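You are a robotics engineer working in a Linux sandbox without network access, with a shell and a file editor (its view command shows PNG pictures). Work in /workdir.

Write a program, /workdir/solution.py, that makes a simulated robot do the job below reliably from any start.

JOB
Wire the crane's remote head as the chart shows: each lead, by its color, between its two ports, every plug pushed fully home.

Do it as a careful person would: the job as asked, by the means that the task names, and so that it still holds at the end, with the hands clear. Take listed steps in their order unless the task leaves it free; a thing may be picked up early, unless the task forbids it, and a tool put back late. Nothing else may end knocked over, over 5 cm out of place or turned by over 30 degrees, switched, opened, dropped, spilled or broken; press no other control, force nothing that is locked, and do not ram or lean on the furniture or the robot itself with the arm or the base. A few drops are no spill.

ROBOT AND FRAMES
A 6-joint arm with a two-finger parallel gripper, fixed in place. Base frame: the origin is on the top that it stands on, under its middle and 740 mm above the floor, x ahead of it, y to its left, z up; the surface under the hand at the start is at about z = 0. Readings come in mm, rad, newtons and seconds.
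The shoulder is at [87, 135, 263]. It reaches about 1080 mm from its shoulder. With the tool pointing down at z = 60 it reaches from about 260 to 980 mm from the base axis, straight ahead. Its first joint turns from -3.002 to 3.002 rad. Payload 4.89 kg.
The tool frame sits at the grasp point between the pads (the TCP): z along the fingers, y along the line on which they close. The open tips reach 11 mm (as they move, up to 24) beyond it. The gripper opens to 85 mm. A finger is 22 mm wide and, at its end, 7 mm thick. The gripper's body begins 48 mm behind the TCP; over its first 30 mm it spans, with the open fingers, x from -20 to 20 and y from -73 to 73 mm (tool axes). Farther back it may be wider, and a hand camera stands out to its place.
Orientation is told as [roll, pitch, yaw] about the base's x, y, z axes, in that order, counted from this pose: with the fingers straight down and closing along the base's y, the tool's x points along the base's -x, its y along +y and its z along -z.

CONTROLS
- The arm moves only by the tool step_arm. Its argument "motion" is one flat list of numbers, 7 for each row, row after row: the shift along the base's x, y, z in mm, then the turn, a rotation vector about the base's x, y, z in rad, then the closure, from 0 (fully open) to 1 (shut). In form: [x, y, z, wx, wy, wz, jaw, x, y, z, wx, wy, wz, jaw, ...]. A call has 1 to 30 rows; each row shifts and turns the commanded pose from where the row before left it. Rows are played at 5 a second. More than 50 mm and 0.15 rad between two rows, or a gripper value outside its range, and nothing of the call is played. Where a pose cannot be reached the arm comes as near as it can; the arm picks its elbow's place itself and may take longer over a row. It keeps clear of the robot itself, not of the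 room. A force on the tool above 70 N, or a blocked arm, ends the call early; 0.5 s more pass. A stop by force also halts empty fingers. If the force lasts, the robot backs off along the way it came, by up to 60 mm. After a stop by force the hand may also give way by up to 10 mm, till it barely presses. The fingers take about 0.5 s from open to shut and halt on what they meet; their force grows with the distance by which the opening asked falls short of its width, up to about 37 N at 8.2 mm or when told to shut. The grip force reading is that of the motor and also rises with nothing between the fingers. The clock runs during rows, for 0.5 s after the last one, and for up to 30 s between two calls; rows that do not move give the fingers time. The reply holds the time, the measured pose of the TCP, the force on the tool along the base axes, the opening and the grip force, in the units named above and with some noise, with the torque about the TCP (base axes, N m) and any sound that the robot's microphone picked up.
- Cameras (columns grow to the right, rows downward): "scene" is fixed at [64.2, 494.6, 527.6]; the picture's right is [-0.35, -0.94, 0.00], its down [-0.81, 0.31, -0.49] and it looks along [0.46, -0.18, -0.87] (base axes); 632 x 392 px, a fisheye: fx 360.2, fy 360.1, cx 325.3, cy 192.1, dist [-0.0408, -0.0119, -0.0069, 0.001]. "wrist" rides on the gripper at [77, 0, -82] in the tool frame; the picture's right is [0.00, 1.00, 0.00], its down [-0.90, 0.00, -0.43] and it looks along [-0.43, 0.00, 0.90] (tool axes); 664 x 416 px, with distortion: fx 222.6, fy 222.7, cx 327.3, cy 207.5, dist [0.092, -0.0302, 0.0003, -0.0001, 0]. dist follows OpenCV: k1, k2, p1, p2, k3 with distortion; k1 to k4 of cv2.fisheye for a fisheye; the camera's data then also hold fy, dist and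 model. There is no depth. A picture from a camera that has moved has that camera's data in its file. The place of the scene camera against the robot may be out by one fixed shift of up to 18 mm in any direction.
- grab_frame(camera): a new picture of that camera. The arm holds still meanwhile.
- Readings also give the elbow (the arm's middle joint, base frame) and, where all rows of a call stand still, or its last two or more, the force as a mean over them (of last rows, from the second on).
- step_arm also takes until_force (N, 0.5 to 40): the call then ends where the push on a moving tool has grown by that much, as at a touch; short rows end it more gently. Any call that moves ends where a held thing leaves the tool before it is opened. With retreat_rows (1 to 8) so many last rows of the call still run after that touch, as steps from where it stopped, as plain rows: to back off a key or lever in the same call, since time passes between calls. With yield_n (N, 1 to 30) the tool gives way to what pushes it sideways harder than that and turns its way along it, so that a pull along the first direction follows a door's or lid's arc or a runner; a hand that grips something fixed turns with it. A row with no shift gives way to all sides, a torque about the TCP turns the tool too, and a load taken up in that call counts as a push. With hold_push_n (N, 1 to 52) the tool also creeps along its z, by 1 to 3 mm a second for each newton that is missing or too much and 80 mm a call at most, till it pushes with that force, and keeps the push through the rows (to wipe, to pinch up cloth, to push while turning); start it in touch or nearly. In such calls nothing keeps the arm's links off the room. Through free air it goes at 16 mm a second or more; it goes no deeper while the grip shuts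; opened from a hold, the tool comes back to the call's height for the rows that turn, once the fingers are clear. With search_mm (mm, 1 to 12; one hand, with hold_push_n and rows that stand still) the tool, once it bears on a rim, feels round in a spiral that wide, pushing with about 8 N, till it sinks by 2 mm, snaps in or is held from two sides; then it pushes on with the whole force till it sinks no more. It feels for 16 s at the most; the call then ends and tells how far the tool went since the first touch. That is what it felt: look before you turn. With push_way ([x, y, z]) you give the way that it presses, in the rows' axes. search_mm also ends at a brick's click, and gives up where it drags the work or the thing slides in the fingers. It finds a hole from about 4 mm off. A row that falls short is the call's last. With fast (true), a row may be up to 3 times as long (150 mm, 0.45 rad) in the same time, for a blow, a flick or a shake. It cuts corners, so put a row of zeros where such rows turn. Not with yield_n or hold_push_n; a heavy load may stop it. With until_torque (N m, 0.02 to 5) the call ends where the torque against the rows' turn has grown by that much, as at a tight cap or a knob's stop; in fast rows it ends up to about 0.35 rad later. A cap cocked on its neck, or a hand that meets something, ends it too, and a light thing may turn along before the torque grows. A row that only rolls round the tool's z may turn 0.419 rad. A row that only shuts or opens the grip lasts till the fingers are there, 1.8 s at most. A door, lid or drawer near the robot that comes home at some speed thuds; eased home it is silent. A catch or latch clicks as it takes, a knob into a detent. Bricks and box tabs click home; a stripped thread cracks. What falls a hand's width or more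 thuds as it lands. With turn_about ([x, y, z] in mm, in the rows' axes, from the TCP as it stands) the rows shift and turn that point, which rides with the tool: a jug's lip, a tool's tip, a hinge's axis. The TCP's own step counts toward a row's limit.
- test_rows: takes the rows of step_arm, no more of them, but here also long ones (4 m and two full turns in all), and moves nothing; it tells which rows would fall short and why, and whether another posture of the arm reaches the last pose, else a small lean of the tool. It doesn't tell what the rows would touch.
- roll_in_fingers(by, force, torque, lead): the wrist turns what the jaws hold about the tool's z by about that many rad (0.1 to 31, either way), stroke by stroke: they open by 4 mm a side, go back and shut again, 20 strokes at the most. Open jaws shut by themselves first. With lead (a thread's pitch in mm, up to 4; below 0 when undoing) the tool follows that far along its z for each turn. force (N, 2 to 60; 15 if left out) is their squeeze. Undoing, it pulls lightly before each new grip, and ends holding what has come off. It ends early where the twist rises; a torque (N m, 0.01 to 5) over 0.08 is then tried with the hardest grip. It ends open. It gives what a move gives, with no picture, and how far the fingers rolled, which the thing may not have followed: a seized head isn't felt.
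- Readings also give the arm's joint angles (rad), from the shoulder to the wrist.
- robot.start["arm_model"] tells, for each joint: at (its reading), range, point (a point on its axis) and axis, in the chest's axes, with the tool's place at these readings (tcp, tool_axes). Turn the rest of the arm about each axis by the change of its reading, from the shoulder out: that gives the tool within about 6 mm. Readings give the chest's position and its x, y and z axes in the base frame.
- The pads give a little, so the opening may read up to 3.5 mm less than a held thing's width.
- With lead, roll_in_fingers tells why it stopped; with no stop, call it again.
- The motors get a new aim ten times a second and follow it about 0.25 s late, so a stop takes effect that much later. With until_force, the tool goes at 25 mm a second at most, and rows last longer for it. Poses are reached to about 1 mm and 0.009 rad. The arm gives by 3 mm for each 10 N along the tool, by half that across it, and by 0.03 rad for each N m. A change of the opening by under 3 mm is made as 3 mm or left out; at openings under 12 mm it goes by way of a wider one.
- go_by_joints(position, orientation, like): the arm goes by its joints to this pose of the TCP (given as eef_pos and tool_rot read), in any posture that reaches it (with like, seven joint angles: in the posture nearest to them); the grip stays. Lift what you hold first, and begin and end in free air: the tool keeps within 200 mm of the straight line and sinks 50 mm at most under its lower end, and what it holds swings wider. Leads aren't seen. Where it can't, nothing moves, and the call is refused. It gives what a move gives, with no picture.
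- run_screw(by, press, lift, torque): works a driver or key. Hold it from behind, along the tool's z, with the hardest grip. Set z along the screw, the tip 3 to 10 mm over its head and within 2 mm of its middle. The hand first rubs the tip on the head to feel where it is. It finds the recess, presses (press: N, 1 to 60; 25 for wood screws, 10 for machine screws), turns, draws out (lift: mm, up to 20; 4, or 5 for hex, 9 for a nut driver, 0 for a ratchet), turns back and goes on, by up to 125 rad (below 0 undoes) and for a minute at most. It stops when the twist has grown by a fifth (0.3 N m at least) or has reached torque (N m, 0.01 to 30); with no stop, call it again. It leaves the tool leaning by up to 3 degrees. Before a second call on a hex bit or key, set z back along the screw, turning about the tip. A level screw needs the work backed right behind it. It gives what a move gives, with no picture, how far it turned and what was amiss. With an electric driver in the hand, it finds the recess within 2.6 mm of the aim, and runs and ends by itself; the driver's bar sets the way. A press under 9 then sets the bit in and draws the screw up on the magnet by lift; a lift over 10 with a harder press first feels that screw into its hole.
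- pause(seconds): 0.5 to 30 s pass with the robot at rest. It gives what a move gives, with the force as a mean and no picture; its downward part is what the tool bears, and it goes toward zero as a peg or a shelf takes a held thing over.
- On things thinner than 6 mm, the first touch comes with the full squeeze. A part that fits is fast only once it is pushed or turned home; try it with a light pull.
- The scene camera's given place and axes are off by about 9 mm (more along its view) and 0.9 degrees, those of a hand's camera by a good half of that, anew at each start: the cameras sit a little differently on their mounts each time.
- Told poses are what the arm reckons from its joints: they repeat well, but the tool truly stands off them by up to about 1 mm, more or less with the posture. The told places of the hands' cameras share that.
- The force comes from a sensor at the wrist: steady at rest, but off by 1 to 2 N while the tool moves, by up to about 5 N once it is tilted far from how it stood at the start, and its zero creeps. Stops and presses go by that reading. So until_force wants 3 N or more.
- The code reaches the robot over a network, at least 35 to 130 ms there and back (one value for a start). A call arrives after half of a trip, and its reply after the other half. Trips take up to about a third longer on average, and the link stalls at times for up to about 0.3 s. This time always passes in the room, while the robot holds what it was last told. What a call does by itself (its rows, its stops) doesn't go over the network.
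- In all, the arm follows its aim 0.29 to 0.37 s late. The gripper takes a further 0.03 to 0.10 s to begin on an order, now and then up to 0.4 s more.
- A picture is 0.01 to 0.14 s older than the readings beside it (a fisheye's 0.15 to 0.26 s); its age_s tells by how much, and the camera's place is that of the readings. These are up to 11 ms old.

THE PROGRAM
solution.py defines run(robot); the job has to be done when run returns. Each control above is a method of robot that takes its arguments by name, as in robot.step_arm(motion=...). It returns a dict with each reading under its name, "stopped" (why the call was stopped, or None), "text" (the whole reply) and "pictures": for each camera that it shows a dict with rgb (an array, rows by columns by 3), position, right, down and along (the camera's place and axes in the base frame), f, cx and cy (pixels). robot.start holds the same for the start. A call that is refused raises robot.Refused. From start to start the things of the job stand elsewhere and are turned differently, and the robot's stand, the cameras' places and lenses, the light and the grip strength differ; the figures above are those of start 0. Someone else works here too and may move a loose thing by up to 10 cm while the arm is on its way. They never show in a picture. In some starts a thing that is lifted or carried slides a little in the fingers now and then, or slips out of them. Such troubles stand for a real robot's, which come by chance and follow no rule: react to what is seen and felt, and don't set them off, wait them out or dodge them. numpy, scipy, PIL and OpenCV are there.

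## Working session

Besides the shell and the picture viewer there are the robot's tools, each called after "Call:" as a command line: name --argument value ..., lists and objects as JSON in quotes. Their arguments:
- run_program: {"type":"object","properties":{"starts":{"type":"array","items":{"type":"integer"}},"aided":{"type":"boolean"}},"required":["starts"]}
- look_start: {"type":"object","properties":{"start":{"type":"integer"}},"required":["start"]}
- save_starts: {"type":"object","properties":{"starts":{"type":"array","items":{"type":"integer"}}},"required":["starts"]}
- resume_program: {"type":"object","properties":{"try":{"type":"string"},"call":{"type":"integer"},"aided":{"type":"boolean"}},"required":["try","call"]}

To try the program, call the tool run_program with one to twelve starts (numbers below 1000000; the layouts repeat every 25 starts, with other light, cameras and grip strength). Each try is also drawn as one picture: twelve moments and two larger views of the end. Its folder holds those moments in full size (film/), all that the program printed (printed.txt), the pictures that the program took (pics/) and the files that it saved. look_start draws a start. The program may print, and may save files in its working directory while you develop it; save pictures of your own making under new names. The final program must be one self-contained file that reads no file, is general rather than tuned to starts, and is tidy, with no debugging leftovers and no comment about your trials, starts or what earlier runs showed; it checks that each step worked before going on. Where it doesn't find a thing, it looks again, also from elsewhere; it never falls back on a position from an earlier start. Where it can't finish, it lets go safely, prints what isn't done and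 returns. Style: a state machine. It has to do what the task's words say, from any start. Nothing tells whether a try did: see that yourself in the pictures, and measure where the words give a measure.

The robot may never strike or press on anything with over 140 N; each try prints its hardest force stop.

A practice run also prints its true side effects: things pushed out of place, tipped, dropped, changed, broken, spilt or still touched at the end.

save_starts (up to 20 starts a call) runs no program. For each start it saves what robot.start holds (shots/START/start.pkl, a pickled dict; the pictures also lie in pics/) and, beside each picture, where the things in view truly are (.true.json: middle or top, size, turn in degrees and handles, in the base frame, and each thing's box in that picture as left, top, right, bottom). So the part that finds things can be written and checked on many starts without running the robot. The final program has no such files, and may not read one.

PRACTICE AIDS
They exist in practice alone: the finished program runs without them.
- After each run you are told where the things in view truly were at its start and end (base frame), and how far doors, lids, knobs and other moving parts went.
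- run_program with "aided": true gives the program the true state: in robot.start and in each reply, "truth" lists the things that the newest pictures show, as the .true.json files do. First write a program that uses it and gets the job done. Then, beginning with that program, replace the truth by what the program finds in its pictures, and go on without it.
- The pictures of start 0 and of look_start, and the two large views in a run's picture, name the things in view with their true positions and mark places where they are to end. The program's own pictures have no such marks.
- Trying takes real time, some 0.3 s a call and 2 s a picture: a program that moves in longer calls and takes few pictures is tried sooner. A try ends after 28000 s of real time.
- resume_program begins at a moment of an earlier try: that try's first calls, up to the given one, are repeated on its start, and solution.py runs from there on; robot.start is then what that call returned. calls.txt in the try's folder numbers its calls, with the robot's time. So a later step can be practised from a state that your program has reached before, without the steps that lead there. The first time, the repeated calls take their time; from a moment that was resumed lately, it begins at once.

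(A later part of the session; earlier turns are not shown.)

```bash
cd /workdir && cat dev/p3*.py dev/p4*.py dev/p6*.py
```

```text
# ---------------------------------------------------------------- the row of devices

DEVICE_TOP = 76.0
DEVICE_DEPTH = 118.0
SCREW_TABS = np.array([165.0, 0.0, -215.0, -390.0])


@dataclass
class Rig:
    origin: np.ndarray
    angle: float

    def point(self, u, v, z=0.0):
        u, v, z = (np.asarray(a, float)[..., None] for a in np.broadcast_arrays(u, v, z))
        return self.origin + u * heading(self.angle) + v * heading(self.angle + np.pi / 2) + z * UP

    def local(self, points):
        return (points - self.origin) @ turned(self.angle)

    @property
    def inward(self):
        """The yaw of a plug that points into a port."""
        return self.angle - np.pi / 2


def tints(rgb):
    """How red, green, blue and yellow each pixel is, whatever its brightness."""
    red, green, blue = cv2.split(cv2.GaussianBlur(np.float32(rgb), (0, 0), 0.6))
    total = red + green + blue + 20
    return {"red": (red - np.maximum(green, blue)) / total,
            "green": (green - np.maximum(red, blue)) / total,
            "blue": (blue - (2 * red + green) / 3) / total,
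            "yellow": (np.minimum(red, green) - blue) / total}


def find_rig(views):
    """Finds the red battery beside the blue controller; gives the rig and how well it fits."""
    cell, reach = 5.0, 50
    x, y = np.meshgrid(np.arange(-400, 1150, cell), np.arange(-1150, 1150, cell))
    grid = np.stack([x, y, np.full_like(x, DEVICE_TOP)], -1)
    layers = {"red": [], "blue": []}
    for view in views:
        tint, clear, pixels = tints(view.rgb), view.clear(), view.project(grid)
        layers["red"].append(sample(ramp(tint["red"], 0.08, 0.14) * clear, pixels))
        layers["blue"].append(sample(ramp(tint["blue"], 0.015, 0.05) * clear, pixels))
    agreed = {name: np.sort(layer, 0)[-2] for name, layer in layers.items()}
    offsets = np.stack(np.meshgrid(*[np.arange(-reach, reach + 1) * cell] * 2), -1)
    best = (0.0, None)
    for angle in np.radians(np.arange(-180, 180, 4)):
        u, v = np.moveaxis(offsets @ turned(angle)[:2, :2], -1, 0)
        scores = []
        for name, middle, half in (("red", 140, 42), ("blue", -25, 89)):
            outside = np.maximum(np.abs(u - middle) - half, np.abs(v) - DEVICE_DEPTH / 2)
            top, rim = outside < 0, (outside >= 0) & (outside < 35)
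            kernel = np.float32(top / top.sum() - rim / rim.sum())
            scores.append(cv2.filter2D(agreed[name], -1, kernel, borderType=cv2.BORDER_CONSTANT))
        score = np.minimum(*scores) + 0.5 * np.maximum(*scores) * (np.minimum(*scores) > 0.1)
        at = np.unravel_index(score.argmax(), score.shape)
        if score[at] > best[0]:
            origin = Rig(grid[at] * [1, 1, 0], angle).point(-25, DEVICE_DEPTH / 2)
            best = (score[at], Rig(origin, angle))
    return best[1], best[0]


# ---------------------------------------------------------------- ports

PORT_HEIGHT = 40.0
FACE_CELL = 0.5
LABEL_RISE = 21.3
LABELS = {"OUT": (34.8, 12.2, -0.25), "POWER": (52.4, 10.4, 0.1), "PAN": (33.4, 12.2, 0.25),
          "TILT": (34.8, 12.2, -0.2), "VIDEO": (51.0, 12.2, 0.4)}  # width, height, offset along u
RIMS = {"red": (7.5, 7.5), "green": (13.5, 10.0), "blue": (13.5, 10.0), "white": (16.0, 6.5)}


@dataclass(frozen=True)
class Port:
    device: str
    label: str
    colour: str
    u: float

    def __str__(self):
        return f"{self.device} {self.label}"


PORTS = [Port("battery", "OUT", "red", 165), Port("controller", "POWER", "red", 60),
         Port("controller", "PAN", "green", 0), Port("controller", "TILT", "blue", -60),
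         Port("head", "PAN", "green", -155), Port("head", "TILT", "blue", -215),
         Port("head", "VIDEO", "white", -275), Port("monitor", "VIDEO", "white", -390)]


def face_grid(margin=0.0):
    """Offsets (u, z) from a port's middle that cover it and its label, as seen from the front."""
    return np.meshgrid(np.arange(29 + margin, -29.1 - margin, -FACE_CELL),
                       np.arange(31 + margin, -10.1 - margin, -FACE_CELL))


def fine_detail(image):
    return cv2.GaussianBlur(image, (0, 0), 0.8) - cv2.GaussianBlur(image, (0, 0), 6)


@cache
def port_pattern(port):
    """What a port looks like: a bright rim round a dark hole, under its white label."""
    u, z = face_grid()
    word = np.zeros((200, 700), np.uint8)
    cv2.putText(word, port.label, (30, 150), cv2.FONT_HERSHEY_SIMPLEX, 4, 255, 17, cv2.LINE_AA)
    left, top, width, height = cv2.boundingRect(word)
    wide, high, offset = LABELS[port.label]
    pixels = np.stack([left + width * (0.5 - (u - offset) / wide),
                       top + height * (0.5 - (z - LABEL_RISE) / high)], -1)
    half = np.array(RIMS[port.colour]) / 2
    edge = np.hypot(u, z) - half[0] if port.colour == "red" else np.maximum(abs(u) - half[0], abs(z) - half[1])
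    hole = 1.2 * np.exp(-(edge / 0.7) ** 2) - 0.6 * (edge < -0.5)
    return fine_detail(np.float32(sample(word, pixels) / 255 + hole))


def sight_ports(view, rig, margin):
    """Where the ports show in a view, within margin of where the rig has them: [(port, pixel)]."""
    brightness, clear = np.log(np.float32(view.rgb[..., 1]) + 12), view.clear()
    sightings = []
    for port in PORTS:
        sight = rig.local(view.place) - [port.u, 0, PORT_HEIGHT]
        u, z = face_grid()
        cover = sample(clear, view.project(rig.point(port.u + u[::8, ::8], 0, PORT_HEIGHT + z[::8, ::8])))
        if cover.mean() < 0.97 or sight[1] / np.dot(sight, sight) < 0.0017:
            continue
        u, z = face_grid(margin)
        patch = sample(brightness, view.project(rig.point(port.u + u, 0, PORT_HEIGHT + z)), 4.0)
        scores = cv2.matchTemplate(fine_detail(patch), port_pattern(port), cv2.TM_CCOEFF_NORMED)
        row, column = np.unravel_index(scores[1:-1, 1:-1].argmax(), np.array(scores.shape) - 2)
        near = scores[row:row + 3, column:column + 3]
        if near[1, 1] == near.max() and near[1, 1] > 0.4:
            peak = [at + 1 + (line[0] - line[2]) / (2 * (line[0] - 2 * line[1] + line[2]) - 1e-9)
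                    for at, line in ((column, near[1]), (row, near[:, 1]))]
            du, dz = margin - FACE_CELL * np.array(peak)
            sightings.append((port, view.project(rig.point(port.u + du, 0, PORT_HEIGHT + dz))))
    return sightings


def fit_rig(views, rig, mount, margin):
    """Fits the rig's pose and the camera's mount (changed in place) to the ports in the views.

    Gives the rig and the ports whose sightings agree with it, one entry for each sighting.
    """
    sightings = [(view, sight_ports(view, rig, margin)) for view in views]
    sightings = [(view, seen) for view, seen in sightings if seen]
    if not sightings:
        return rig, []
    spread = np.array([4.0, 4.0, 4.0, 0.008, 0.008, 0.008])

    def misses(values):
        mount[:] = values[4:]
        trial = Rig(values[:3], values[3])
        return np.concatenate([view.project(trial.point([port.u for port, _ in seen], 0, PORT_HEIGHT))
                               - [pixel for _, pixel in seen] for view, seen in sightings])

    def residuals(values):
        return np.r_[misses(values).ravel(), 0.3 * values[4:] / spread, 0.3 * values[2] / 3]

    values = np.r_[rig.origin, rig.angle, mount]
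    for scale in (margin / 2, margin / 8, 0.4):
        values = least_squares(residuals, values, loss="cauchy", f_scale=max(scale, 0.4),
                               x_scale=np.r_[4, 4, 4, 0.01, spread]).x
    ports = [port for _, seen in sightings for port, _ in seen]
    return Rig(values[:3], values[3]), [port for port, miss in zip(ports, misses(values)) if np.hypot(*miss) < 1.2]


# ---------------------------------------------------------------- the hand among the things

# Boxes round the row, the head's camera, the screen, the joystick and the chart: u, half width, front v, top.
FIXTURES = [(-110, 330, 0, DEVICE_TOP), (-220, 80, -35, 190), (-390, 80, -80, 190), (0, 25, -62, 140),
            (-110, 240, -140, 120), (-110, 240, -200, 240), (-110, 240, -260, 380)]
LINK_RADIUS = 52.0
WRIST_RANGE = 2.85
FINGER_WIDTH, FINGER_THICKNESS = 22.0, 7.5
# Ways to hold a plug: with the camera ahead of it or not, the hand's lean, and what speaks against it.
HOLDS = [(False, 0, 0), (False, 20, 15), (True, -33, 20), (True, -18, 30), (True, 0, 35)]
ROLLS = (0, -7, 7, -13, 13, -19, 19)


@cache
def hand_hull(opening):
    """Points on the outside of the hand and its camera, with x ahead and z up the tool."""
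    tip, gap = -finger_reach(opening), opening / 2
    knuckle = np.interp(opening, [0, 40, 85], [63, 68, 74])
    outline = np.array([[11, gap + 7.5, tip], [11, gap + 10, tip + 20], [20, gap + 31, tip + 42],
                        [20, knuckle, 66], [20, knuckle, 90]])
    edge = np.concatenate([np.linspace(low, high, 6) for low, high in zip(outline, outline[1:])])
    fingers = [edge * [x, y, 1] for x in (-1, 0, 1) for y in (-1, 1)]
    body = [radius * heading(turn) + height * UP for turn in np.arange(12) * np.pi / 6
            for radius, height in ((42, 70), (42, 150), (55, 160), (55, 250))]
    camera = prism(-105, -55, 50, 40) + 97 * UP
    return np.concatenate(fingers + [body, camera])


def arm_joints(place, axes):
    """The shoulder, the three joints of the wrist and the elbow's axis, with the tool at this pose."""
    last = place + 242 * axes[:, 2]
    left = heading(Arm.free_yaw(last) + np.pi / 2)
    across = np.cross(left, axes[:, 2])
    middle = last - 100 * across / np.linalg.norm(across)
    return SHOULDER + 7 * left, middle - 127 * left, middle, last, left


def arm_spine(place, axes):
    """Points along the forearm and the wrist."""
    shoulder, first, middle, last, left = arm_joints(place, axes)
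    span = np.linalg.norm(first - shoulder)
    way = (first - shoulder) / span
    along = (UPPER_ARM ** 2 - FOREARM ** 2 + span ** 2) / (2 * span)
    elbow = shoulder + along * way + np.sqrt(max(0, UPPER_ARM ** 2 - along ** 2)) * np.cross(way, left)
    return np.concatenate([np.linspace(elbow, first, 10), np.linspace(first - 15 * left, middle, 5), [last]])


def overreach(place, angles):
    """How far a pose lies beyond the arm's easy reach."""
    shoulder, first, *_ = arm_joints(place, turned(*angles))
    return max(0.0, np.linalg.norm(first - shoulder) - (UPPER_ARM + FOREARM - 25))


def within_reach(place, angles):
    """The place, drawn toward the shoulder at its height as far as the arm needs it."""
    way = (SHOULDER - place) * [1, 1, 0]
    return place + 1.25 * overreach(place, angles) * way / np.linalg.norm(way)


def clearance(rig, place, angles, opening, seated=()):
    """The least distance of hand and arm from the devices and from the plugs seated in them."""
    boxes = FIXTURES + [(port.u, 11, 48, PORT_HEIGHT + 8) for port in seated]
    middle, half, front, top = np.array(boxes).T[..., None]

    def beyond(points):
        u, v, z = rig.local(points).T
        return np.array([abs(u - middle) - half, v - front, z - top])

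    axes = turned(*angles)
    return min(beyond(place + hand_hull(round(opening)) @ axes.T).max(0).min(),
               np.linalg.norm(np.maximum(beyond(arm_spine(place, axes)), 0), axis=0).min() - LINK_RADIUS)


def finger_drop(axes, opening):
    """How far the lowest corner of the fingertips lies under their middle."""
    return np.abs(axes[2, :2]) @ [FINGER_WIDTH / 2, opening / 2 + FINGER_THICKNESS]


def clutter(points, surveys):
    """How surely something lies at each point: it is free if any view shows bare table behind it."""
    return 1 - np.max([sample(survey.bare, survey.view.project(points)) for survey in surveys], 0)


def covered(points, surveys):
    """How surely something lies on the table at each point, or no view shows it."""
    shown, bare = np.moveaxis([[sample(layer, survey.view.project(points)) for layer in (survey.table, survey.bare)]
                               for survey in surveys], 1, 0)
    return np.maximum((shown - bare).max(0), 1 - shown.max(0))


def in_loop(rig, colour, point):
    """Whether a point lies where the loop of that lead will come to lie."""
    one, other = (port.u for port in PORTS if port.colour == colour)
    u, v, _ = rig.local(point)
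    return np.hypot((u - (one + other) / 2) / (abs(one - other) / 2 + 45), max(0, v - 60) / 165) < 1


def seated_plug(rig, port, gap=0.0):
    return Plug(port.colour, rig.point(port.u, BODY_LENGTH / 2 + gap, PORT_HEIGHT), rig.inward)


@dataclass(frozen=True, eq=False)
class Hold:
    """How a plug sits between the fingers."""
    offset: np.ndarray  # of its middle from the TCP, in the hand's axes
    yaw: float  # of the hand as it took the plug
    lean: float  # of the hand, at which the plug is level


@dataclass(frozen=True, eq=False)
class Grasp:
    """A way to take a plug, or a stretch of cable, by its sides from above."""
    plug: Plug
    yaw: float  # of the hand, counted without wrapping
    lean: float
    roll: float
    back: float  # of the fingertips' middle, behind the body's
    lift: float  # of the fingertips' lowest edge, over the table or what the plug lies on
    opening: float

    @property
    def angles(self):
        return np.array([self.yaw, self.lean, self.roll])

    @property
    def kind(self):
        return self.plug.colour, np.cos(self.yaw - self.plug.yaw) > 0, self.lean

    @property
    def tip(self):
        floor = max(0.0, self.plug.centre[2] - self.plug.section[1] / 2 - 3)
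        height = floor + self.lift + finger_drop(turned(*self.angles), self.opening)
        return (self.plug.centre - self.back * heading(self.plug.yaw)) * [1, 1, 0] + height * UP

    @property
    def place(self):
        return self.tip + finger_reach(self.plug.section[0]) * turned(*self.angles)[:, 2]

    @property
    def overlap(self):
        """How far the higher of the two pads reaches down the plug's side."""
        width, height = self.plug.section
        pad = self.tip[2] + width / 2 * abs(np.sin(self.roll)) - 8 * abs(np.sin(self.lean))
        return self.plug.centre[2] + height / 2 - pad

    def hold(self, place, axes):
        """The hold that results from closing the fingers at this pose; the pads centre and square the plug."""
        on_edge = np.dot(self.plug.section, np.abs([np.sin(self.roll), np.cos(self.roll)])) / 2
        centre = np.r_[self.plug.centre[:2], max(self.plug.centre[2], on_edge)]
        along = self.plug.axes[:, 0] @ axes
        return Hold((centre - place) @ axes * [1, 0, 1], self.yaw, -np.arctan(along[2] / along[0]))

    def fouling(self, surveys):
        """About how many cubic mm of other things the fingers would meet as they sink and close."""
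        reach = np.arange(self.plug.section[0] / 2 + 3.5, self.opening / 2 + FINGER_THICKNESS + 2, 2)
        swept = np.stack(np.meshgrid(np.arange(-12, 13, 2), np.r_[-reach, reach], np.arange(1, 34, 2)), -1)
        points = self.tip + swept.reshape(-1, 3) @ turned(*self.angles).T
        return 8 * ramp(clutter(points, surveys), 0.35, 0.75).sum()


def plugging_grasps(plug, swing, port_place):
    """Grasps from which the wrist can swing the plug into its port, each with what speaks against it."""
    for reverse, lean, drawback in HOLDS:
        yaw = Arm.yaw_near(plug.yaw + swing + np.pi * reverse, port_place) - swing
        if abs(yaw - Arm.free_yaw(plug.centre)) > WRIST_RANGE:
            continue
        for roll, back, lift, play in product(ROLLS, (0, 4, -3, 8), (1.5, 5.5), (15, 9)):
            grasp = Grasp(plug, yaw, *np.radians([lean, roll]), 4 - abs(lean) / 9 + back, lift, plug.section[0] + play)
            if grasp.overlap > 2.5:
                yield grasp, drawback + 6 * abs(roll) + 5 * abs(back) + 40 * (lift > 2) + 25 * (play < 12)


def moving_grasps(plug):
    """Grasps that are good enough to move the plug aside, each with what speaks against it."""
    for half, lean, roll, back, lift, play in product((0.0, np.pi), (0, 25, -25), ROLLS, (2, -6, 10, -14, 18),
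                                                      (1.0, 5.5), (9, 15)):
        grasp = Grasp(plug, Arm.yaw_near(plug.yaw + half, plug.centre), *np.radians([lean, roll]), back, lift,
                      plug.section[0] + play)
        if abs(grasp.yaw - Arm.free_yaw(plug.centre)) < WRIST_RANGE and grasp.overlap > 3.5:
            yield grasp, 3 * abs(roll) + 2 * abs(lean) + 5 * abs(back - 2) + 30 * (lift > 2) + 15 * (play < 12)


def cable_grasps(stretches, near):
    """Grasps on stretches of cable, each with what speaks against it."""
    for stretch, half in product(stretches, (0.0, np.pi)):
        grasp = Grasp(stretch, Arm.yaw_near(stretch.yaw + half, stretch.centre), 0.0, 0.0, 0.0, 0.3, 22.0)
        distance = np.linalg.norm((stretch.centre - near)[:2])
        if abs(grasp.yaw - Arm.free_yaw(stretch.centre)) < WRIST_RANGE and distance > 35:
            yield grasp, 3 * distance
```

```bash
cd /workdir && cat dev/p5*.py
```

```text
# ---------------------------------------------------------------- plugs and leads in pictures

COLOURS = ("red", "green", "blue", "white")
BODY_LENGTH = 32.0
BODIES = {"red": (13.0, 13.0), "green": (15.0, 14.0), "blue": (15.0, 14.0), "white": (21.0, 13.0)}
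NOSES = {"red": (10.0, 5.5, 5.5), "green": (13.0, 11.7, 8.0), "blue": (13.0, 11.7, 8.0), "white": (9.0, 14.0, 4.5)}


@dataclass(frozen=True, eq=False)
class Plug:
    """A plug by the middle of its body; the x of its axes points along the nose."""
    colour: str
    centre: np.ndarray
    yaw: float
    pitch: float = 0.0
    on_side: bool = False
    match: float = 0.0

    @property
    def axes(self):
        return turned(self.yaw, self.pitch)

    @property
    def section(self):
        """Width and height as it lies."""
        return BODIES[self.colour][::-1 if self.on_side else 1]

    def flat(self):
        """The same plug, taken to lie on its broad face."""
        return replace(self, on_side=False, centre=np.r_[self.centre[:2], BODIES[self.colour][1] / 2])

    def outlines(self):
        """Corner points of the body, the sleeve, the start of the cable and the nose."""
        rear = -BODY_LENGTH / 2
        nose, *nose_section = NOSES[self.colour]
        nose_section = nose_section[::-1 if self.on_side else 1]
        parts = [prism(rear, -rear, *np.subtract(self.section, 0.8)), cone(rear, 4.2, rear - 11, 2.8),
                 cone(rear - 11, 2.3, rear - 22, 2.3), prism(-rear, nose - rear, *nose_section)]
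        axes = self.axes
        return [self.centre + part @ axes.T for part in parts]


class Stretch(Plug):
    """A short, straight piece of a lead's cable."""
    section = (4.0, 4.0)


@cache
def prism(back, front, width, height):
    return np.array([[x, y * width / 2, z * height / 2] for x in (back, front) for y in (-1, 1) for z in (-1, 1)])


@cache
def cone(back, back_radius, front, front_radius):
    return np.array([[x, radius * np.cos(turn), radius * np.sin(turn)] for turn in np.arange(6) * np.pi / 3
                     for x, radius in ((back, back_radius), (front, front_radius))])


def depth_inside(corners, pixels):
    """How far each pixel lies inside the hull of the corners; below 0 outside."""
    hull = corners[cv2.convexHull(np.float32(corners), returnPoints=False).ravel()]
    edges = np.roll(hull, -1, 0) - hull
    normals = edges[:, ::-1] * [-1, 1] / (np.hypot(*edges.T)[:, None] + 1e-9)
    return (normals @ pixels.T - (normals * hull).sum(1)[:, None]).min(0)


class Survey:
    """A view sorted by colour: maps[colour] is how surely a pixel has it; metal counts as white."""

    def __init__(self, view, rig):
        self.view = view
        self.table = self.table_mask(rig)
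        red, green, blue = cv2.split(cv2.GaussianBlur(np.float32(view.rgb), (0, 0), 0.6))
        yellow = np.float32(np.interp(green, [100, 200], [1.8, 0.55]))
        least_blue = np.float32(np.interp(green, [115, 150], [0.10, 0.03]))
        self.strengths = {
            "red": ((red - green - yellow * np.maximum(green - blue, 0)) / np.minimum(red + green + 40, 300) - 0.025) / 0.08,
            "green": ((green - np.maximum(red, blue)) / (red + green + 40) - 0.02) / 0.08,
            "blue": ((blue - red) / (blue + red + 60) - least_blue) / 0.07 * ramp(blue - green, -4, 4)}
        self.maps = {colour: ramp(strength, 0, 1) for colour, strength in self.strengths.items()}
        vivid = np.maximum.reduce(list(self.maps.values()))
        pale = self.paleness(green, blue, vivid)
        fringe = cv2.dilate(self.maps["blue"], np.ones((3, 3)))
        self.strengths["white"] = np.minimum((pale - 0.04) / 0.12, 1.6) * (1 - np.maximum(vivid, fringe))
        self.strengths["blue"] = np.maximum(self.strengths["blue"], fringe * ramp(pale, 0.1, 0.4))
        self.maps = {colour: ramp(strength, 0, 1) for colour, strength in self.strengths.items()}
        self.bare = self.table * (1 - np.maximum.reduce(list(self.maps.values())))

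    def table_mask(self, rig):
        """1 where the view shows the table in front of the devices, or what lies on it."""
        height, width = self.view.rgb.shape[:2]
        rays = self.view.rays(np.stack(np.mgrid[:height:4, :width:4][::-1], -1) + 1.5) @ turned(rig.angle)
        eye = rig.local(self.view.place)
        u, v, _ = np.moveaxis(eye + rays * (eye[2] / np.maximum(-rays[..., 2:], 1e-3)), -1, 0)
        nearest = 3 + max(0.0, -eye[1]) * DEVICE_TOP / max(eye[2] - DEVICE_TOP, 1.0)
        on_tab = (v < 27) & (np.abs(u[..., None] - SCREW_TABS).min(-1) < 14)
        ahead = (v > nearest) & (v < 520) & (u > -600) & (u < 380) & ~on_tab
        return cv2.resize(np.float32(ahead), (width, height)) * self.view.clear()

    def paleness(self, green, blue, vivid):
        """How much less yellow a pixel is than the table, be that in the sun or in the shade."""
        pale = (blue + 4) / (green + 4)
        bare = (self.table > 0.9) & (cv2.dilate(vivid, np.ones((5, 5))) < 0.3)
        levels = np.geomspace(12, 256, 9)
        bands = [pale[bare & (pale < 1.0) & (green >= low) & (green < high)] for low, high in zip(levels, levels[1:])]
        known = [(level, np.median(band)) for level, band in zip(1.2 * levels, bands) if len(band) > 200]
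        table = np.interp(green, *zip(*known or [(0, 0.75)]))
        nearest = distance_transform_edt(~bare[::4, ::4], return_distances=False, return_indices=True)
        coarse = np.uint8(np.clip(128 + 250 * (pale - table)[::4, ::4], 0, 255))[tuple(nearest)]
        return pale - table - cv2.resize(np.float32(cv2.medianBlur(coarse, 25)) - 128, pale.shape[::-1]) / 250

    def scale(self, point):
        """Pixels for each mm at a point."""
        return self.view.focal[0] / np.linalg.norm(point - self.view.place)

    def shows(self, plug):
        """The share of a plug's corners that nothing of the robot or the devices hides."""
        return sample(self.table, self.view.project(np.concatenate(plug.outlines()[::3]))).mean()

    def blobs(self, colour, rig):
        """Places where the colour is too thick for a cable."""
        cell = 1.5
        u, v, _ = rig.local(self.view.place)
        grid = rig.point(*np.meshgrid(u + np.arange(-330, 330, cell), np.arange(max(v - 260, 0), v + 260, cell)), 8)
        flat = sample(self.maps[colour] * self.table, self.view.project(grid))
        disc = cv2.getStructuringElement(cv2.MORPH_ELLIPSE, (9, 9))
        thick = cv2.filter2D(flat, -1, disc / disc.sum())
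        thick = np.uint8(thick > np.maximum(0.5, 0.75 * cv2.dilate(flat, disc)))
        count, _, stats, middles = cv2.connectedComponentsWithStats(thick)
        return [grid[round(middles[i, 1]), round(middles[i, 0])] for i in range(1, count) if 12 < stats[i, 4] < 900]


class Patch:
    """The pixels of a survey round a plug, to hold that plug's silhouette against."""

    def __init__(self, survey, plug, margin, any_yaw=False):
        self.view = survey.view
        scale = survey.scale(plug.centre)
        stride = max(1, round(scale * (1.5 if any_yaw else 0.8)))
        corners = np.concatenate(plug.outlines()[:2] + plug.outlines()[3:])
        if any_yaw:
            corners = plug.centre + np.array([30 * heading(turn) for turn in np.arange(8) * np.pi / 4])
        corners = self.view.project(corners)
        low = np.clip(corners.min(0) - margin * scale, 0, None).astype(int)
        high = np.minimum(corners.max(0) + margin * scale + 1, survey.table.shape[::-1]).astype(int)
        pixels = np.mgrid[low[0]:max(high[0], low[0]):stride, low[1]:max(high[1], low[1]):stride].reshape(2, -1).T
        self.pixels = pixels[depth_inside(corners, pixels) > -margin * scale]
        at = self.pixels[:, 1], self.pixels[:, 0]
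        strength = survey.strengths[plug.colour][at]
        core = np.hypot(*(self.pixels - self.view.project(plug.centre)).T) < 7 * scale
        level = max(0.5, np.percentile(np.r_[0, strength[core]], 60))
        self.own = ramp(strength, max(0, 0.2 * level - 0.3), 0.6 * level)
        metal = (survey.maps["white"][at] + survey.maps["blue"][at]) * (plug.colour != "white")
        self.solid = np.minimum(1, self.own + metal)
        others = sum(survey.maps[colour][at] for colour in COLOURS if colour not in (plug.colour, "white"))
        self.weight = np.tile(survey.table[at] * stride / scale, 2)
        self.unhidden = np.tile(np.clip(1 - others, 0.25, 1), 2)

    def compare(self, plug):
        """What is expected and what is seen, of the plug's own colour and of it together with metal."""
        *coloured, nose = [ramp(depth_inside(self.view.project(part), self.pixels), -1.3, 1.3)
                           for part in plug.outlines()]
        coloured = np.maximum.reduce(coloured)
        tinted = nose * self.own * (plug.colour in ("white", "blue"))
        expected = np.r_[np.maximum(coloured, tinted), np.maximum(coloured, nose)]
        return expected * self.weight, np.r_[self.own, self.solid] * self.weight


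def overlap(patches, plug):
    expected, seen = np.concatenate([patch.compare(plug) for patch in patches], 1)
    return np.minimum(expected, seen).sum() / (np.maximum(expected, seen).sum() + 1e-6)


def refine(plug, surveys, free):
    """Fits a plug's silhouette to the surveys; free says how far (x, y, z, yaw, pitch) may stray."""
    free = np.array(free, float)
    for margin in (6.0, 3.5):
        patches, first = [Patch(survey, plug, margin) for survey in surveys], plug

        def moved(values):
            shift = values * free
            return replace(first, centre=first.centre + shift[:3], yaw=first.yaw + shift[3], pitch=first.pitch + shift[4])

        def residuals(values):
            trial = moved(values)
            resting = [(trial.centre[2] - level) / max(free[2], 1e-3), trial.pitch / max(free[4], 1e-3)] if free[2] else [0, 0]
            return np.concatenate([np.subtract(*patch.compare(trial)) * patch.unhidden for patch in patches]
                                  + [values * 0.1, resting])

        level = plug.section[1] / 2
        values = np.zeros(5)
        for _ in range(5):
            misses = residuals(values)
            slopes = np.array([(residuals(values + 0.03 * step) - misses) / 0.03 if free @ step else 0 * misses
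                               for step in np.eye(5)])
            change = -np.linalg.solve(slopes @ slopes.T + 0.5 * np.eye(5), slopes @ misses)
            values += 1.3 * change
            if np.abs(change).max() < 0.02:
                break
        plug = moved(values)
    return replace(plug, match=overlap([Patch(survey, plug, 3.5) for survey in surveys], plug))


def best_surveys(plug, surveys, count):
    """The surveys that show a plug best."""
    rated = [(survey.scale(plug.centre) * survey.shows(plug) ** 3, survey) for survey in surveys]
    rated.sort(key=lambda pair: -pair[0])
    return [survey for rating, survey in rated[:count] if rating > max(0.3, 0.6 * rated[0][0])]


def plug_at(colour, point, surveys):
    """The plug that best explains a blob of its colour, or None."""
    guess = Plug(colour, np.r_[point[:2], BODIES[colour][1] / 2], 0.0)
    surveys = best_surveys(guess, surveys, 2)
    if not surveys:
        return None
    patches = [Patch(surveys[0], guess, 2.0, any_yaw=True)]
    yaw = max(np.arange(12) * np.pi / 12, key=lambda yaw: sum(overlap(patches, replace(guess, yaw=yaw + half)) for half in (0, np.pi)))
    trials = [replace(guess, yaw=yaw + half, on_side=on_side, centre=np.r_[point[:2], BODIES[colour][1 - on_side] / 2])
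              for half in (0, np.pi) for on_side in {False, colour == "white"}]
    return max((refine(trial, surveys, (4, 4, 0, 0.15, 0)) for trial in trials), key=lambda plug: plug.match)


def find_plugs(colour, surveys, rig):
    """All that may be a plug of this colour lying on the table, the surest first."""
    points, plugs = [], []
    for survey in surveys:
        for point in survey.blobs(colour, rig):
            if all(np.linalg.norm(point - other) > 9 for other in points):
                points.append(point)
    found = [plug for point in points if (plug := plug_at(colour, point, surveys))
             and rig.local(np.concatenate(plug.outlines()[::3]))[:, 1].min() > -3]
    for plug in sorted(found, key=lambda plug: -plug.match):
        if all(np.linalg.norm(plug.centre - other.centre) > 12 for other in plugs):
            plugs.append(plug)
    return plugs


def posed(plug, surveys):
    """The plug with its height and pitch from several views, or flat on the table if that fits as well."""
    free = refine(plug, surveys, (2, 2, 3, 0.05, 0.15))
    return free if free.match > plug.match + 0.025 or abs(free.pitch) > np.radians(4) else plug


def find_stretches(colour, surveys, rig, near):
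    """Stretches of cable round a point, on the table or over it, that all views agree on."""
    u, v, _ = rig.local(near)
    u, v = np.meshgrid(u + np.arange(-170, 170, 1.5), np.arange(max(v - 170, 10), v + 170, 1.5))
    stretches = []
    for height in np.arange(2, 46, 4):
        grid = rig.point(u, v, height)
        shown, seen = np.moveaxis([[sample(layer, survey.view.project(grid)) > 0.4
                                    for layer in (survey.table, survey.maps[colour])] for survey in surveys], 1, 0)
        points = grid[((shown & seen).sum(0) >= 3) & ~(shown & ~seen).any(0)]
        for point in points[::3]:
            close = points[np.linalg.norm(points - point, axis=1) < 12]
            if len(close) < 15 or any(np.linalg.norm((point - other.centre)[:2]) < 10 for other in stretches):
                continue
            spread, ways = np.linalg.eigh(np.cov(close[:, :2].T))
            if spread[0] < 4 and spread[1] > 25:
                stretches.append(Stretch(colour, close.mean(0), np.arctan2(ways[1, 1], ways[0, 1])))
    return stretches


def starts_on_top(plug, survey):
    """Whether a cable, followed from its plug, passes over another lead before it passes under one.

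    None if the cable is lost from sight before that is known.
    """
    own = survey.maps[plug.colour]
    others = np.maximum.reduce([survey.maps[colour] for colour in COLOURS if colour != plug.colour])
    turns = np.array([kink + bend * np.arange(12)
                      for kink, bend in product(np.linspace(-0.3, 0.3, 13), np.linspace(-0.08, 0.08, 5))])
    point, yaw = np.r_[plug.centre[:2], 5] - 28 * heading(plug.yaw), plug.yaw + np.pi
    flanks, lost = [], 0
    for _ in range(110):
        ways = np.stack([np.cos(yaw + turns), np.sin(yaw + turns), 0 * turns], -1)
        arcs, across = point + 1.5 * np.cumsum(ways, 1), np.cross(UP, ways)
        fits = sum(sample(own, survey.view.project(arcs + side * across)) for side in (-1.5, 0, 1.5)).sum(1)
        best = np.argmax(fits - 2 * np.abs(turns).mean(1))
        point, yaw = arcs[best, 1], yaw + turns[best, 1]
        pixels = survey.view.project(point + np.outer([-7, 7, -1, 0, 1], across[best, 1]))
        other = sample(others, pixels) > 0.5
        lost = lost + 1 if sample(own, pixels[2:]).max() < 0.3 else 0
        if lost > 6:
            return None
        if other[2:].all():
            return False
        if len(flanks) > 1 and np.any(flanks[-11:-1], 0).all():
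            return True
        flanks.append(other[:2])
    return False
```

```bash
cd /workdir && sed -n 1,330p dev/p7*.py
```

```text
# ---------------------------------------------------------------- the job

LOOKOUTS = [[((520, 0, 520), 70, 0), ((520, 0, 520), 0, 10), ((520, 0, 520), -80, 25), ((450, -30, 520), -120, 25)],
            [((400, 300, 560), 60, 10), ((600, 150, 560), 0, 10), ((600, -200, 560), -30, 10), ((350, -400, 560), -90, 10)]]
ROW_VIEWS = [(70, 140, 140, 0, 50), (-110, 140, 140, 0, 50), (-290, 140, 140, 0, 50)]  # u, v, z, turn and lean
PORT_VIEWS = [(-270, 70, 110, -35, 45), (-230, 70, 110, 40, 45), (-200, 130, 120, 85, 5), (-110, 45, 125, 0, 10),
              (-40, 130, 120, -85, 5), (10, 70, 110, -40, 45), (20, 70, 110, 35, 45)]
PLUG_VIEWS = [(30, 62, -15), (30, -62, -15), (-75, 0, 0)]  # ahead of the plug, beside it, and lean
LEAD_VIEWS = [(0, 0), (0, 70), (70, 30), (-70, 30)]  # u and v from its middle
MAIN_SPOTS = [(-290, 130), (-110, 150), (70, 130)]
MORE_SPOTS = [(-200, 300), (0, 300), (-430, 130), (210, 130), (-400, 300), (160, 300)]
ORDER = ("red", "white", "green", "blue")
MOST_TRIES, MOST_TROUBLES = 16, 6
MOST_FOULING = 250.0
SURE_MATCH, LEAST_MATCH = 0.68, 0.5
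CARRY_HEIGHT, HANGING_HEIGHT = 68.0, 400.0
LEAD_SPAN = 490.0
PUSHING_GRIPS = {"red": 0, "green": 0, "blue": 0, "white": 16}  # the broad plug chatters in the hardest grip
MOST_PULL = 6.0
GIVE = 2.7  # N for each mm that the arm and the pads give under a push


class State(Enum):
    FIND_DEVICES = auto()
    MEASURE_PORTS = auto()
    SURVEY = auto()
    CHOOSE = auto()
    INSPECT = auto()
    FIND_CABLE = auto()
    GRASP = auto()
    CARRY = auto()
    INSERT = auto()
    PUT_DOWN = auto()
    CHECK_PORT = auto()
    PRESS_HOME = auto()
    CHECK_ALL = auto()
    RECOVER = auto()
    FINISH = auto()
    END = auto()


def among(plug, others):
    return any(other.colour == plug.colour and np.linalg.norm(plug.centre - other.centre) < 12 for other in others)


class Job:
    """The state machine: each state is the method of its name, which gives the next state."""

    def __init__(self, robot):
        self.arm = Arm(robot)
        self.rig = None
        self.seated = set()
        self.tries, self.misses = Counter(), Counter()
        self.surveys, self.close_ups, self.spots = [], [], []
        self.plugs = {}  # the loose plugs of each colour
        self.mistaken, self.awkward = [], []  # what was no plug, and plugs that can't be plugged in as they lie
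        self.snagged = set()
        self.plug = self.port = self.chosen = self.held = None  # with no port, the plug is only moved aside
        self.overhead = False
        self.tipping = 0

    def step(self, state):
        try:
            return getattr(self, state.name.lower())()
        except (self.arm.robot.Refused, ValueError, cv2.error) as trouble:
            print(f"{state.name} failed: {trouble}")
            self.tries["troubles"] += 1
            return State.RECOVER if self.tries["troubles"] <= MOST_TROUBLES else State.END

    # ---- getting about

    @property
    def outward(self):
        return heading(self.rig.inward + np.pi)

    def travel(self, place, angles, **options):
        """Goes to a pose, by way of open air where the straight way comes near the devices."""
        arm, rig = self.arm, self.rig
        opening = max(arm.opening, FULL_OPENING * (1 - arm.closure))
        ends = [np.r_[arm.aim, arm.angles], np.r_[place, np.pad(angles, (0, 3 - len(angles)))]]
        room = min(8, *(clearance(rig, end[:3], end[3:], opening) - 0.5 for end in ends))
        for distance in (0, 60, 100, 140, 190, 260):
            vias = [end + np.r_[max(0, distance - rig.local(end[:3])[1]) * self.outward, 0, 0, 0] for end in ends]
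            way = [ends[0], *vias, ends[1]]
            poses = np.concatenate([np.linspace(one, other, 12) for one, other in zip(way, way[1:])])
            if all(clearance(rig, pose[:3], pose[3:], opening) > room for pose in poses):
                break
        return all(arm.move(goal[:3], goal[3:], **options) for before, goal in zip(way, way[1:])
                   if np.abs(goal - before).max() > 1e-6)

    def survey_from(self, eye, yaw, lean):
        """Takes a picture from as near that place as the hand can safely go."""
        angles = (self.arm.yaw_near(yaw, eye) if abs(yaw - self.arm.free_yaw(eye)) > WRIST_RANGE else yaw, lean)
        place = within_reach(eye - turned(*angles) @ TOOL_DOWN @ CAMERA_PLACE, angles)
        place[2] = max(place[2], 70)
        self.arm.closure = 0.0
        for _ in range(80):
            if clearance(self.rig, place, angles, FULL_OPENING) > 10:
                break
            place = place + 3 * self.outward + 3 * UP * (place[2] < DEVICE_TOP + 25)
        self.travel(place, angles)
        return Survey(self.arm.look(), self.rig)

    def survey_over(self, u, v, height=260):
        eye = self.rig.point(u, v, height)
        return self.survey_from(eye, self.arm.yaw_near(self.rig.inward + np.pi, eye), np.radians(-15))

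    def survey_round(self, point, yaw):
        self.close_ups = [self.survey_from(point + turned(yaw) @ [ahead, side, 160], yaw, np.radians(lean))
                          for ahead, side, lean in PLUG_VIEWS]

    def rise(self, height=110.0):
        if self.arm.place[2] < height - 2:
            self.arm.shift((height - self.arm.place[2]) * UP, step=20)

    # ---- the devices

    def find_devices(self):
        arm = self.arm
        self.tries["devices"] += 1
        if self.tries["devices"] > 4:
            self.rig = None
            return State.FINISH
        self.rise(520)
        views = []
        for place, yaw, lean in LOOKOUTS[1 - self.tries["devices"] % 2]:
            arm.move(place, np.radians([yaw, lean]))
            views.append(arm.look())
        rig, score = find_rig(views)
        if score < 0.35:
            return State.FIND_DEVICES
        views = []
        for place in (rig.point(-160, 220, 500), rig.point(20, 220, 330)):
            arm.move(place, (arm.yaw_near(rig.inward, place), np.radians(20)))
            views.append(arm.look())
        self.rig, score = find_rig(views)
        return State.MEASURE_PORTS if score > 0.35 else State.FIND_DEVICES

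    def measure_ports(self):
        arm, views = self.arm, []
        for poses, margins in ((ROW_VIEWS, (40, 12)), (PORT_VIEWS, (10, 4))):
            for u, v, z, turn, lean in poses:
                place = self.rig.point(u, v, z)
                arm.move(place, (arm.yaw_near(self.rig.inward, place) + np.radians(turn), np.radians(lean)))
                views.append(arm.look())
            for margin in margins:
                self.rig, seen = fit_rig(views, self.rig, arm.mount, margin)
            if len(set(seen)) < 5:
                arm.mount[:] = 0
                arm.shift(100 * self.outward)
                return State.FIND_DEVICES
        return State.SURVEY

    def is_seated(self, port, survey):
        found = refine(seated_plug(self.rig, port), [survey], (3, 3, 0, 0.05, 0))
        u, v, _ = self.rig.local(found.centre)
        return found.match > LEAST_MATCH and abs(u - port.u) < 6 and -10 < v - BODY_LENGTH / 2 < 5

    def looks_seated(self, port):
        """Looks down along the front at the port, from one side and, if need be, from the other."""
        side = 70 * np.sign(-110 - port.u)
        return any(self.is_seated(port, self.survey_over(port.u + offset, 25, 200)) for offset in (side, -side))

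    def check_port(self):
        if self.looks_seated(self.port):
            self.seated.add(self.port)
        return State.SURVEY

    def check_all(self):
        surveys = [self.survey_over(u, 25, 200) for u in (-320, -130, 90)]
        loose = {port for port in self.seated
                 if not any(self.is_seated(port, survey) for survey in best_surveys(seated_plug(self.rig, port), surveys, 1))
                 and not self.looks_seated(port)}
        self.seated -= loose
        self.arm.heard_pop = False
        return State.SURVEY if self.unfinished() else State.FINISH

    # ---- choosing a plug

    def open_ports(self, colour):
        return [port for port in PORTS if port.colour == colour and port not in self.seated]

    def anchors(self, colour):
        return [seated_plug(self.rig, port).centre for port in self.seated if port.colour == colour]

    def unfinished(self):
        return [colour for colour in ORDER if self.open_ports(colour) and self.tries[colour] < MOST_TRIES]

    def loose_plugs(self, colour, least=SURE_MATCH):
        plugs = [plug for plug in find_plugs(colour, self.surveys, self.rig)
                 if plug.match > least and not among(plug, self.mistaken)
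                 and all(np.linalg.norm(plug.centre - anchor) < LEAD_SPAN for anchor in self.anchors(colour))]
        return sorted(plugs[:len(self.open_ports(colour))], key=lambda plug: self.rig.local(plug.centre)[1])

    def in_way_of(self, colour):
        """The loose plugs of other leads that this lead's loop would cover."""
        return [plug for other, plugs in self.plugs.items() for plug in plugs
                if other != colour and in_loop(self.rig, colour, plug.centre)]

    def survey(self):
        if self.arm.heard_pop:
            return State.CHECK_ALL
        if not self.unfinished():
            return State.PRESS_HOME
        u = self.rig.local(self.arm.place)[0]
        self.surveys = [self.survey_over(*spot) for spot in (MAIN_SPOTS if u < -110 else MAIN_SPOTS[::-1])]
        self.plugs = {colour: self.loose_plugs(colour) for colour in self.unfinished()}
        self.spots, self.awkward = list(MORE_SPOTS), []
        return State.CHOOSE

    def search(self, colour):
        """Looks from more and more places, until the lead's loose plugs are all found."""
        ports = self.open_ports(colour)
        self.spots.sort(key=lambda spot: -abs(spot[0] - ports[0].u))
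        while len(self.plugs[colour]) < len(ports) and self.spots:
            self.surveys.append(self.survey_over(*self.spots.pop()))
            self.plugs[colour] = self.loose_plugs(colour)
        if len(self.plugs[colour]) < len(ports):
            self.plugs[colour] = self.loose_plugs(colour, LEAST_MATCH)
        return self.plugs[colour]

    def choose(self):
        """Takes a plug that can go in as things lie; if there is none, one that is to be moved aside."""
        colours = sorted(self.unfinished(), key=lambda colour: (len(self.open_ports(colour)), len(self.in_way_of(colour))))
        in_way = []
        for colour in colours:
            plugs = self.search(colour)
            if self.anchors(colour) and colour in self.snagged:
                self.snagged.remove(colour)
                self.plug = self.likely_stretch(colour)
                return State.FIND_CABLE
            if plugs and self.anchors(colour) and self.in_way_of(colour) and self.tries["waiting", colour] < 5:
                in_way += self.in_way_of(colour)
                continue
            if handy := [plug for plug in plugs if not among(plug, self.awkward)]:
                hooked = len(handy) == 2 and self.is_hooked(*handy)
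                return self.aim_for_port(handy[-1 if hooked else 0], hooked)
        self.tries.update(("waiting", colour) for colour in colours if self.anchors(colour) and self.in_way_of(colour))
        unseen = [self.likely_stretch(colour) for colour in colours if not self.plugs[colour]]
        options = in_way + self.awkward[::-1] + unseen
        if not options:
            return State.SURVEY
        self.plug, self.port = options[self.tries["moves"] % len(options)], None
        self.tries["moves"] += 1
        self.tries["moves", self.plug.colour] += 1
        if self.plug in unseen:
            self.mistaken = []
        return State.FIND_CABLE if self.plug in unseen or self.tries["moves", self.plug.colour] % 3 == 0 else State.INSPECT

    def likely_stretch(self, colour):
        """Where to look for a lead's cable: out from its seated plug, or else along the row; elsewhere each time."""
        count = self.tries[colour]
        places = [anchor + (80 + 60 * (count % 3)) * self.outward for anchor in self.anchors(colour)]
        places = places or [self.rig.point(*spot) for spot in MAIN_SPOTS + MORE_SPOTS]
        return Stretch(colour, places[count % len(places)], 0.0)

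    def is_hooked(self, inner, outer):
        """Whether a lead runs round another one so that only a lift by its outer plug draws it free."""
        u, v, _ = self.rig.local(np.mean([plug.centre - 65 * heading(plug.yaw) for plug in (inner, outer)], 0))
        on_top = dict.fromkeys((inner, outer))
        for along, out in LEAD_VIEWS:
            survey = self.survey_over(u + along, v + out, 165)
            on_top.update({plug: starts_on_top(plug, survey) for plug in on_top if on_top[plug] is None})
            if None not in on_top.values():
                break
        return bool(on_top[outer] and not on_top[inner])

    def aim_for_port(self, plug, hooked):
        """Picks the port that keeps the lead's bend, and whether the lead must first be lifted clear."""
        colour = plug.colour
        mates = [other for other in self.plugs[colour] if other is not plug]
        on_right = mates and (mates[0].centre - plug.centre) @ plug.axes[:, 1] > 0
        self.plug, self.port = plug, self.open_ports(colour)[-1 if on_right else 0]
        hemmed_in = any(in_loop(self.rig, port.colour, one.centre) for port in self.seated for one in self.plugs[colour])
        self.overhead = not self.anchors(colour) and (
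            hooked or hemmed_in or not mates or among(mates[0], self.awkward) or colour in self.snagged)
        return State.INSPECT

    # ---- taking a plug

    def swing(self):
        """The turn that points the plug at its port and leaves the lead as a plain loop."""
        mates = [port for port in self.seated if port.colour == self.plug.colour]
        bias = sum(np.sign(self.open_ports(mate.colour)[0].u - mate.u) for mate in mates) * np.radians(60)
        return wrap(self.rig.inward - self.plug.yaw + bias) - bias

    def grasps(self):
        if self.port:
            return list(plugging_grasps(self.plug, self.swing(), seated_plug(self.rig, self.port).centre))
        return list(moving_grasps(self.plug))

    def way_to_port(self, grasp):
        if not self.port:
            return []
        hold = grasp.hold(grasp.place, turned(*grasp.angles))
        return [self.holding_pose(hold, 70, CARRY_HEIGHT), self.holding_pose(hold, 0)]

    def best_grasp(self, options, most_fouling):
        """The best grasp that the arm can make and follow up, or None."""
        options = sorted(((grasp, drawback + 120 * self.misses[grasp.kind]) for grasp, drawback in options),
                         key=lambda option: option[1])
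        barred = []
        while True:
            cost, best = np.inf, None
            for grasp, drawback in options:
                if (drawback < cost and tuple(grasp.angles) not in barred
                        and clearance(self.rig, grasp.place, grasp.angles, grasp.opening, self.seated) > 2.5
                        and all(clearance(self.rig, *pose, grasp.plug.section[0]) > -1 for pose in self.way_to_port(grasp))
                        and (fouling := grasp.fouling(self.close_ups)) < most_fouling
                        and drawback + max(0, fouling - 60) < cost):
                    cost, best = drawback + max(0, fouling - 60), grasp
            if not best or self.arm.reaches((best.place + 55 * UP, best.angles), (best.place, best.angles),
                                            *self.way_to_port(best)):
                return best
            barred.append(tuple(best.angles))

    def inspect(self):
        """Looks at the plug from three sides and plans the grasp."""
        plug, options = self.plug, self.grasps()
        self.survey_round(plug.centre, options[0][0].yaw if options else self.arm.yaw_near(plug.yaw, plug.centre))
        found = plug_at(plug.colour, plug.centre, self.close_ups)
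        found = found and posed(found, self.close_ups)
        if not found or found.match < LEAST_MATCH + 0.05:
            self.mistaken.append(plug)
            self.plugs[plug.colour] = self.loose_plugs(plug.colour)
            self.awkward = [other for other in self.awkward if not among(other, [plug])]
            return State.CHOOSE
        self.plug = found.flat() if found.on_side else found
```

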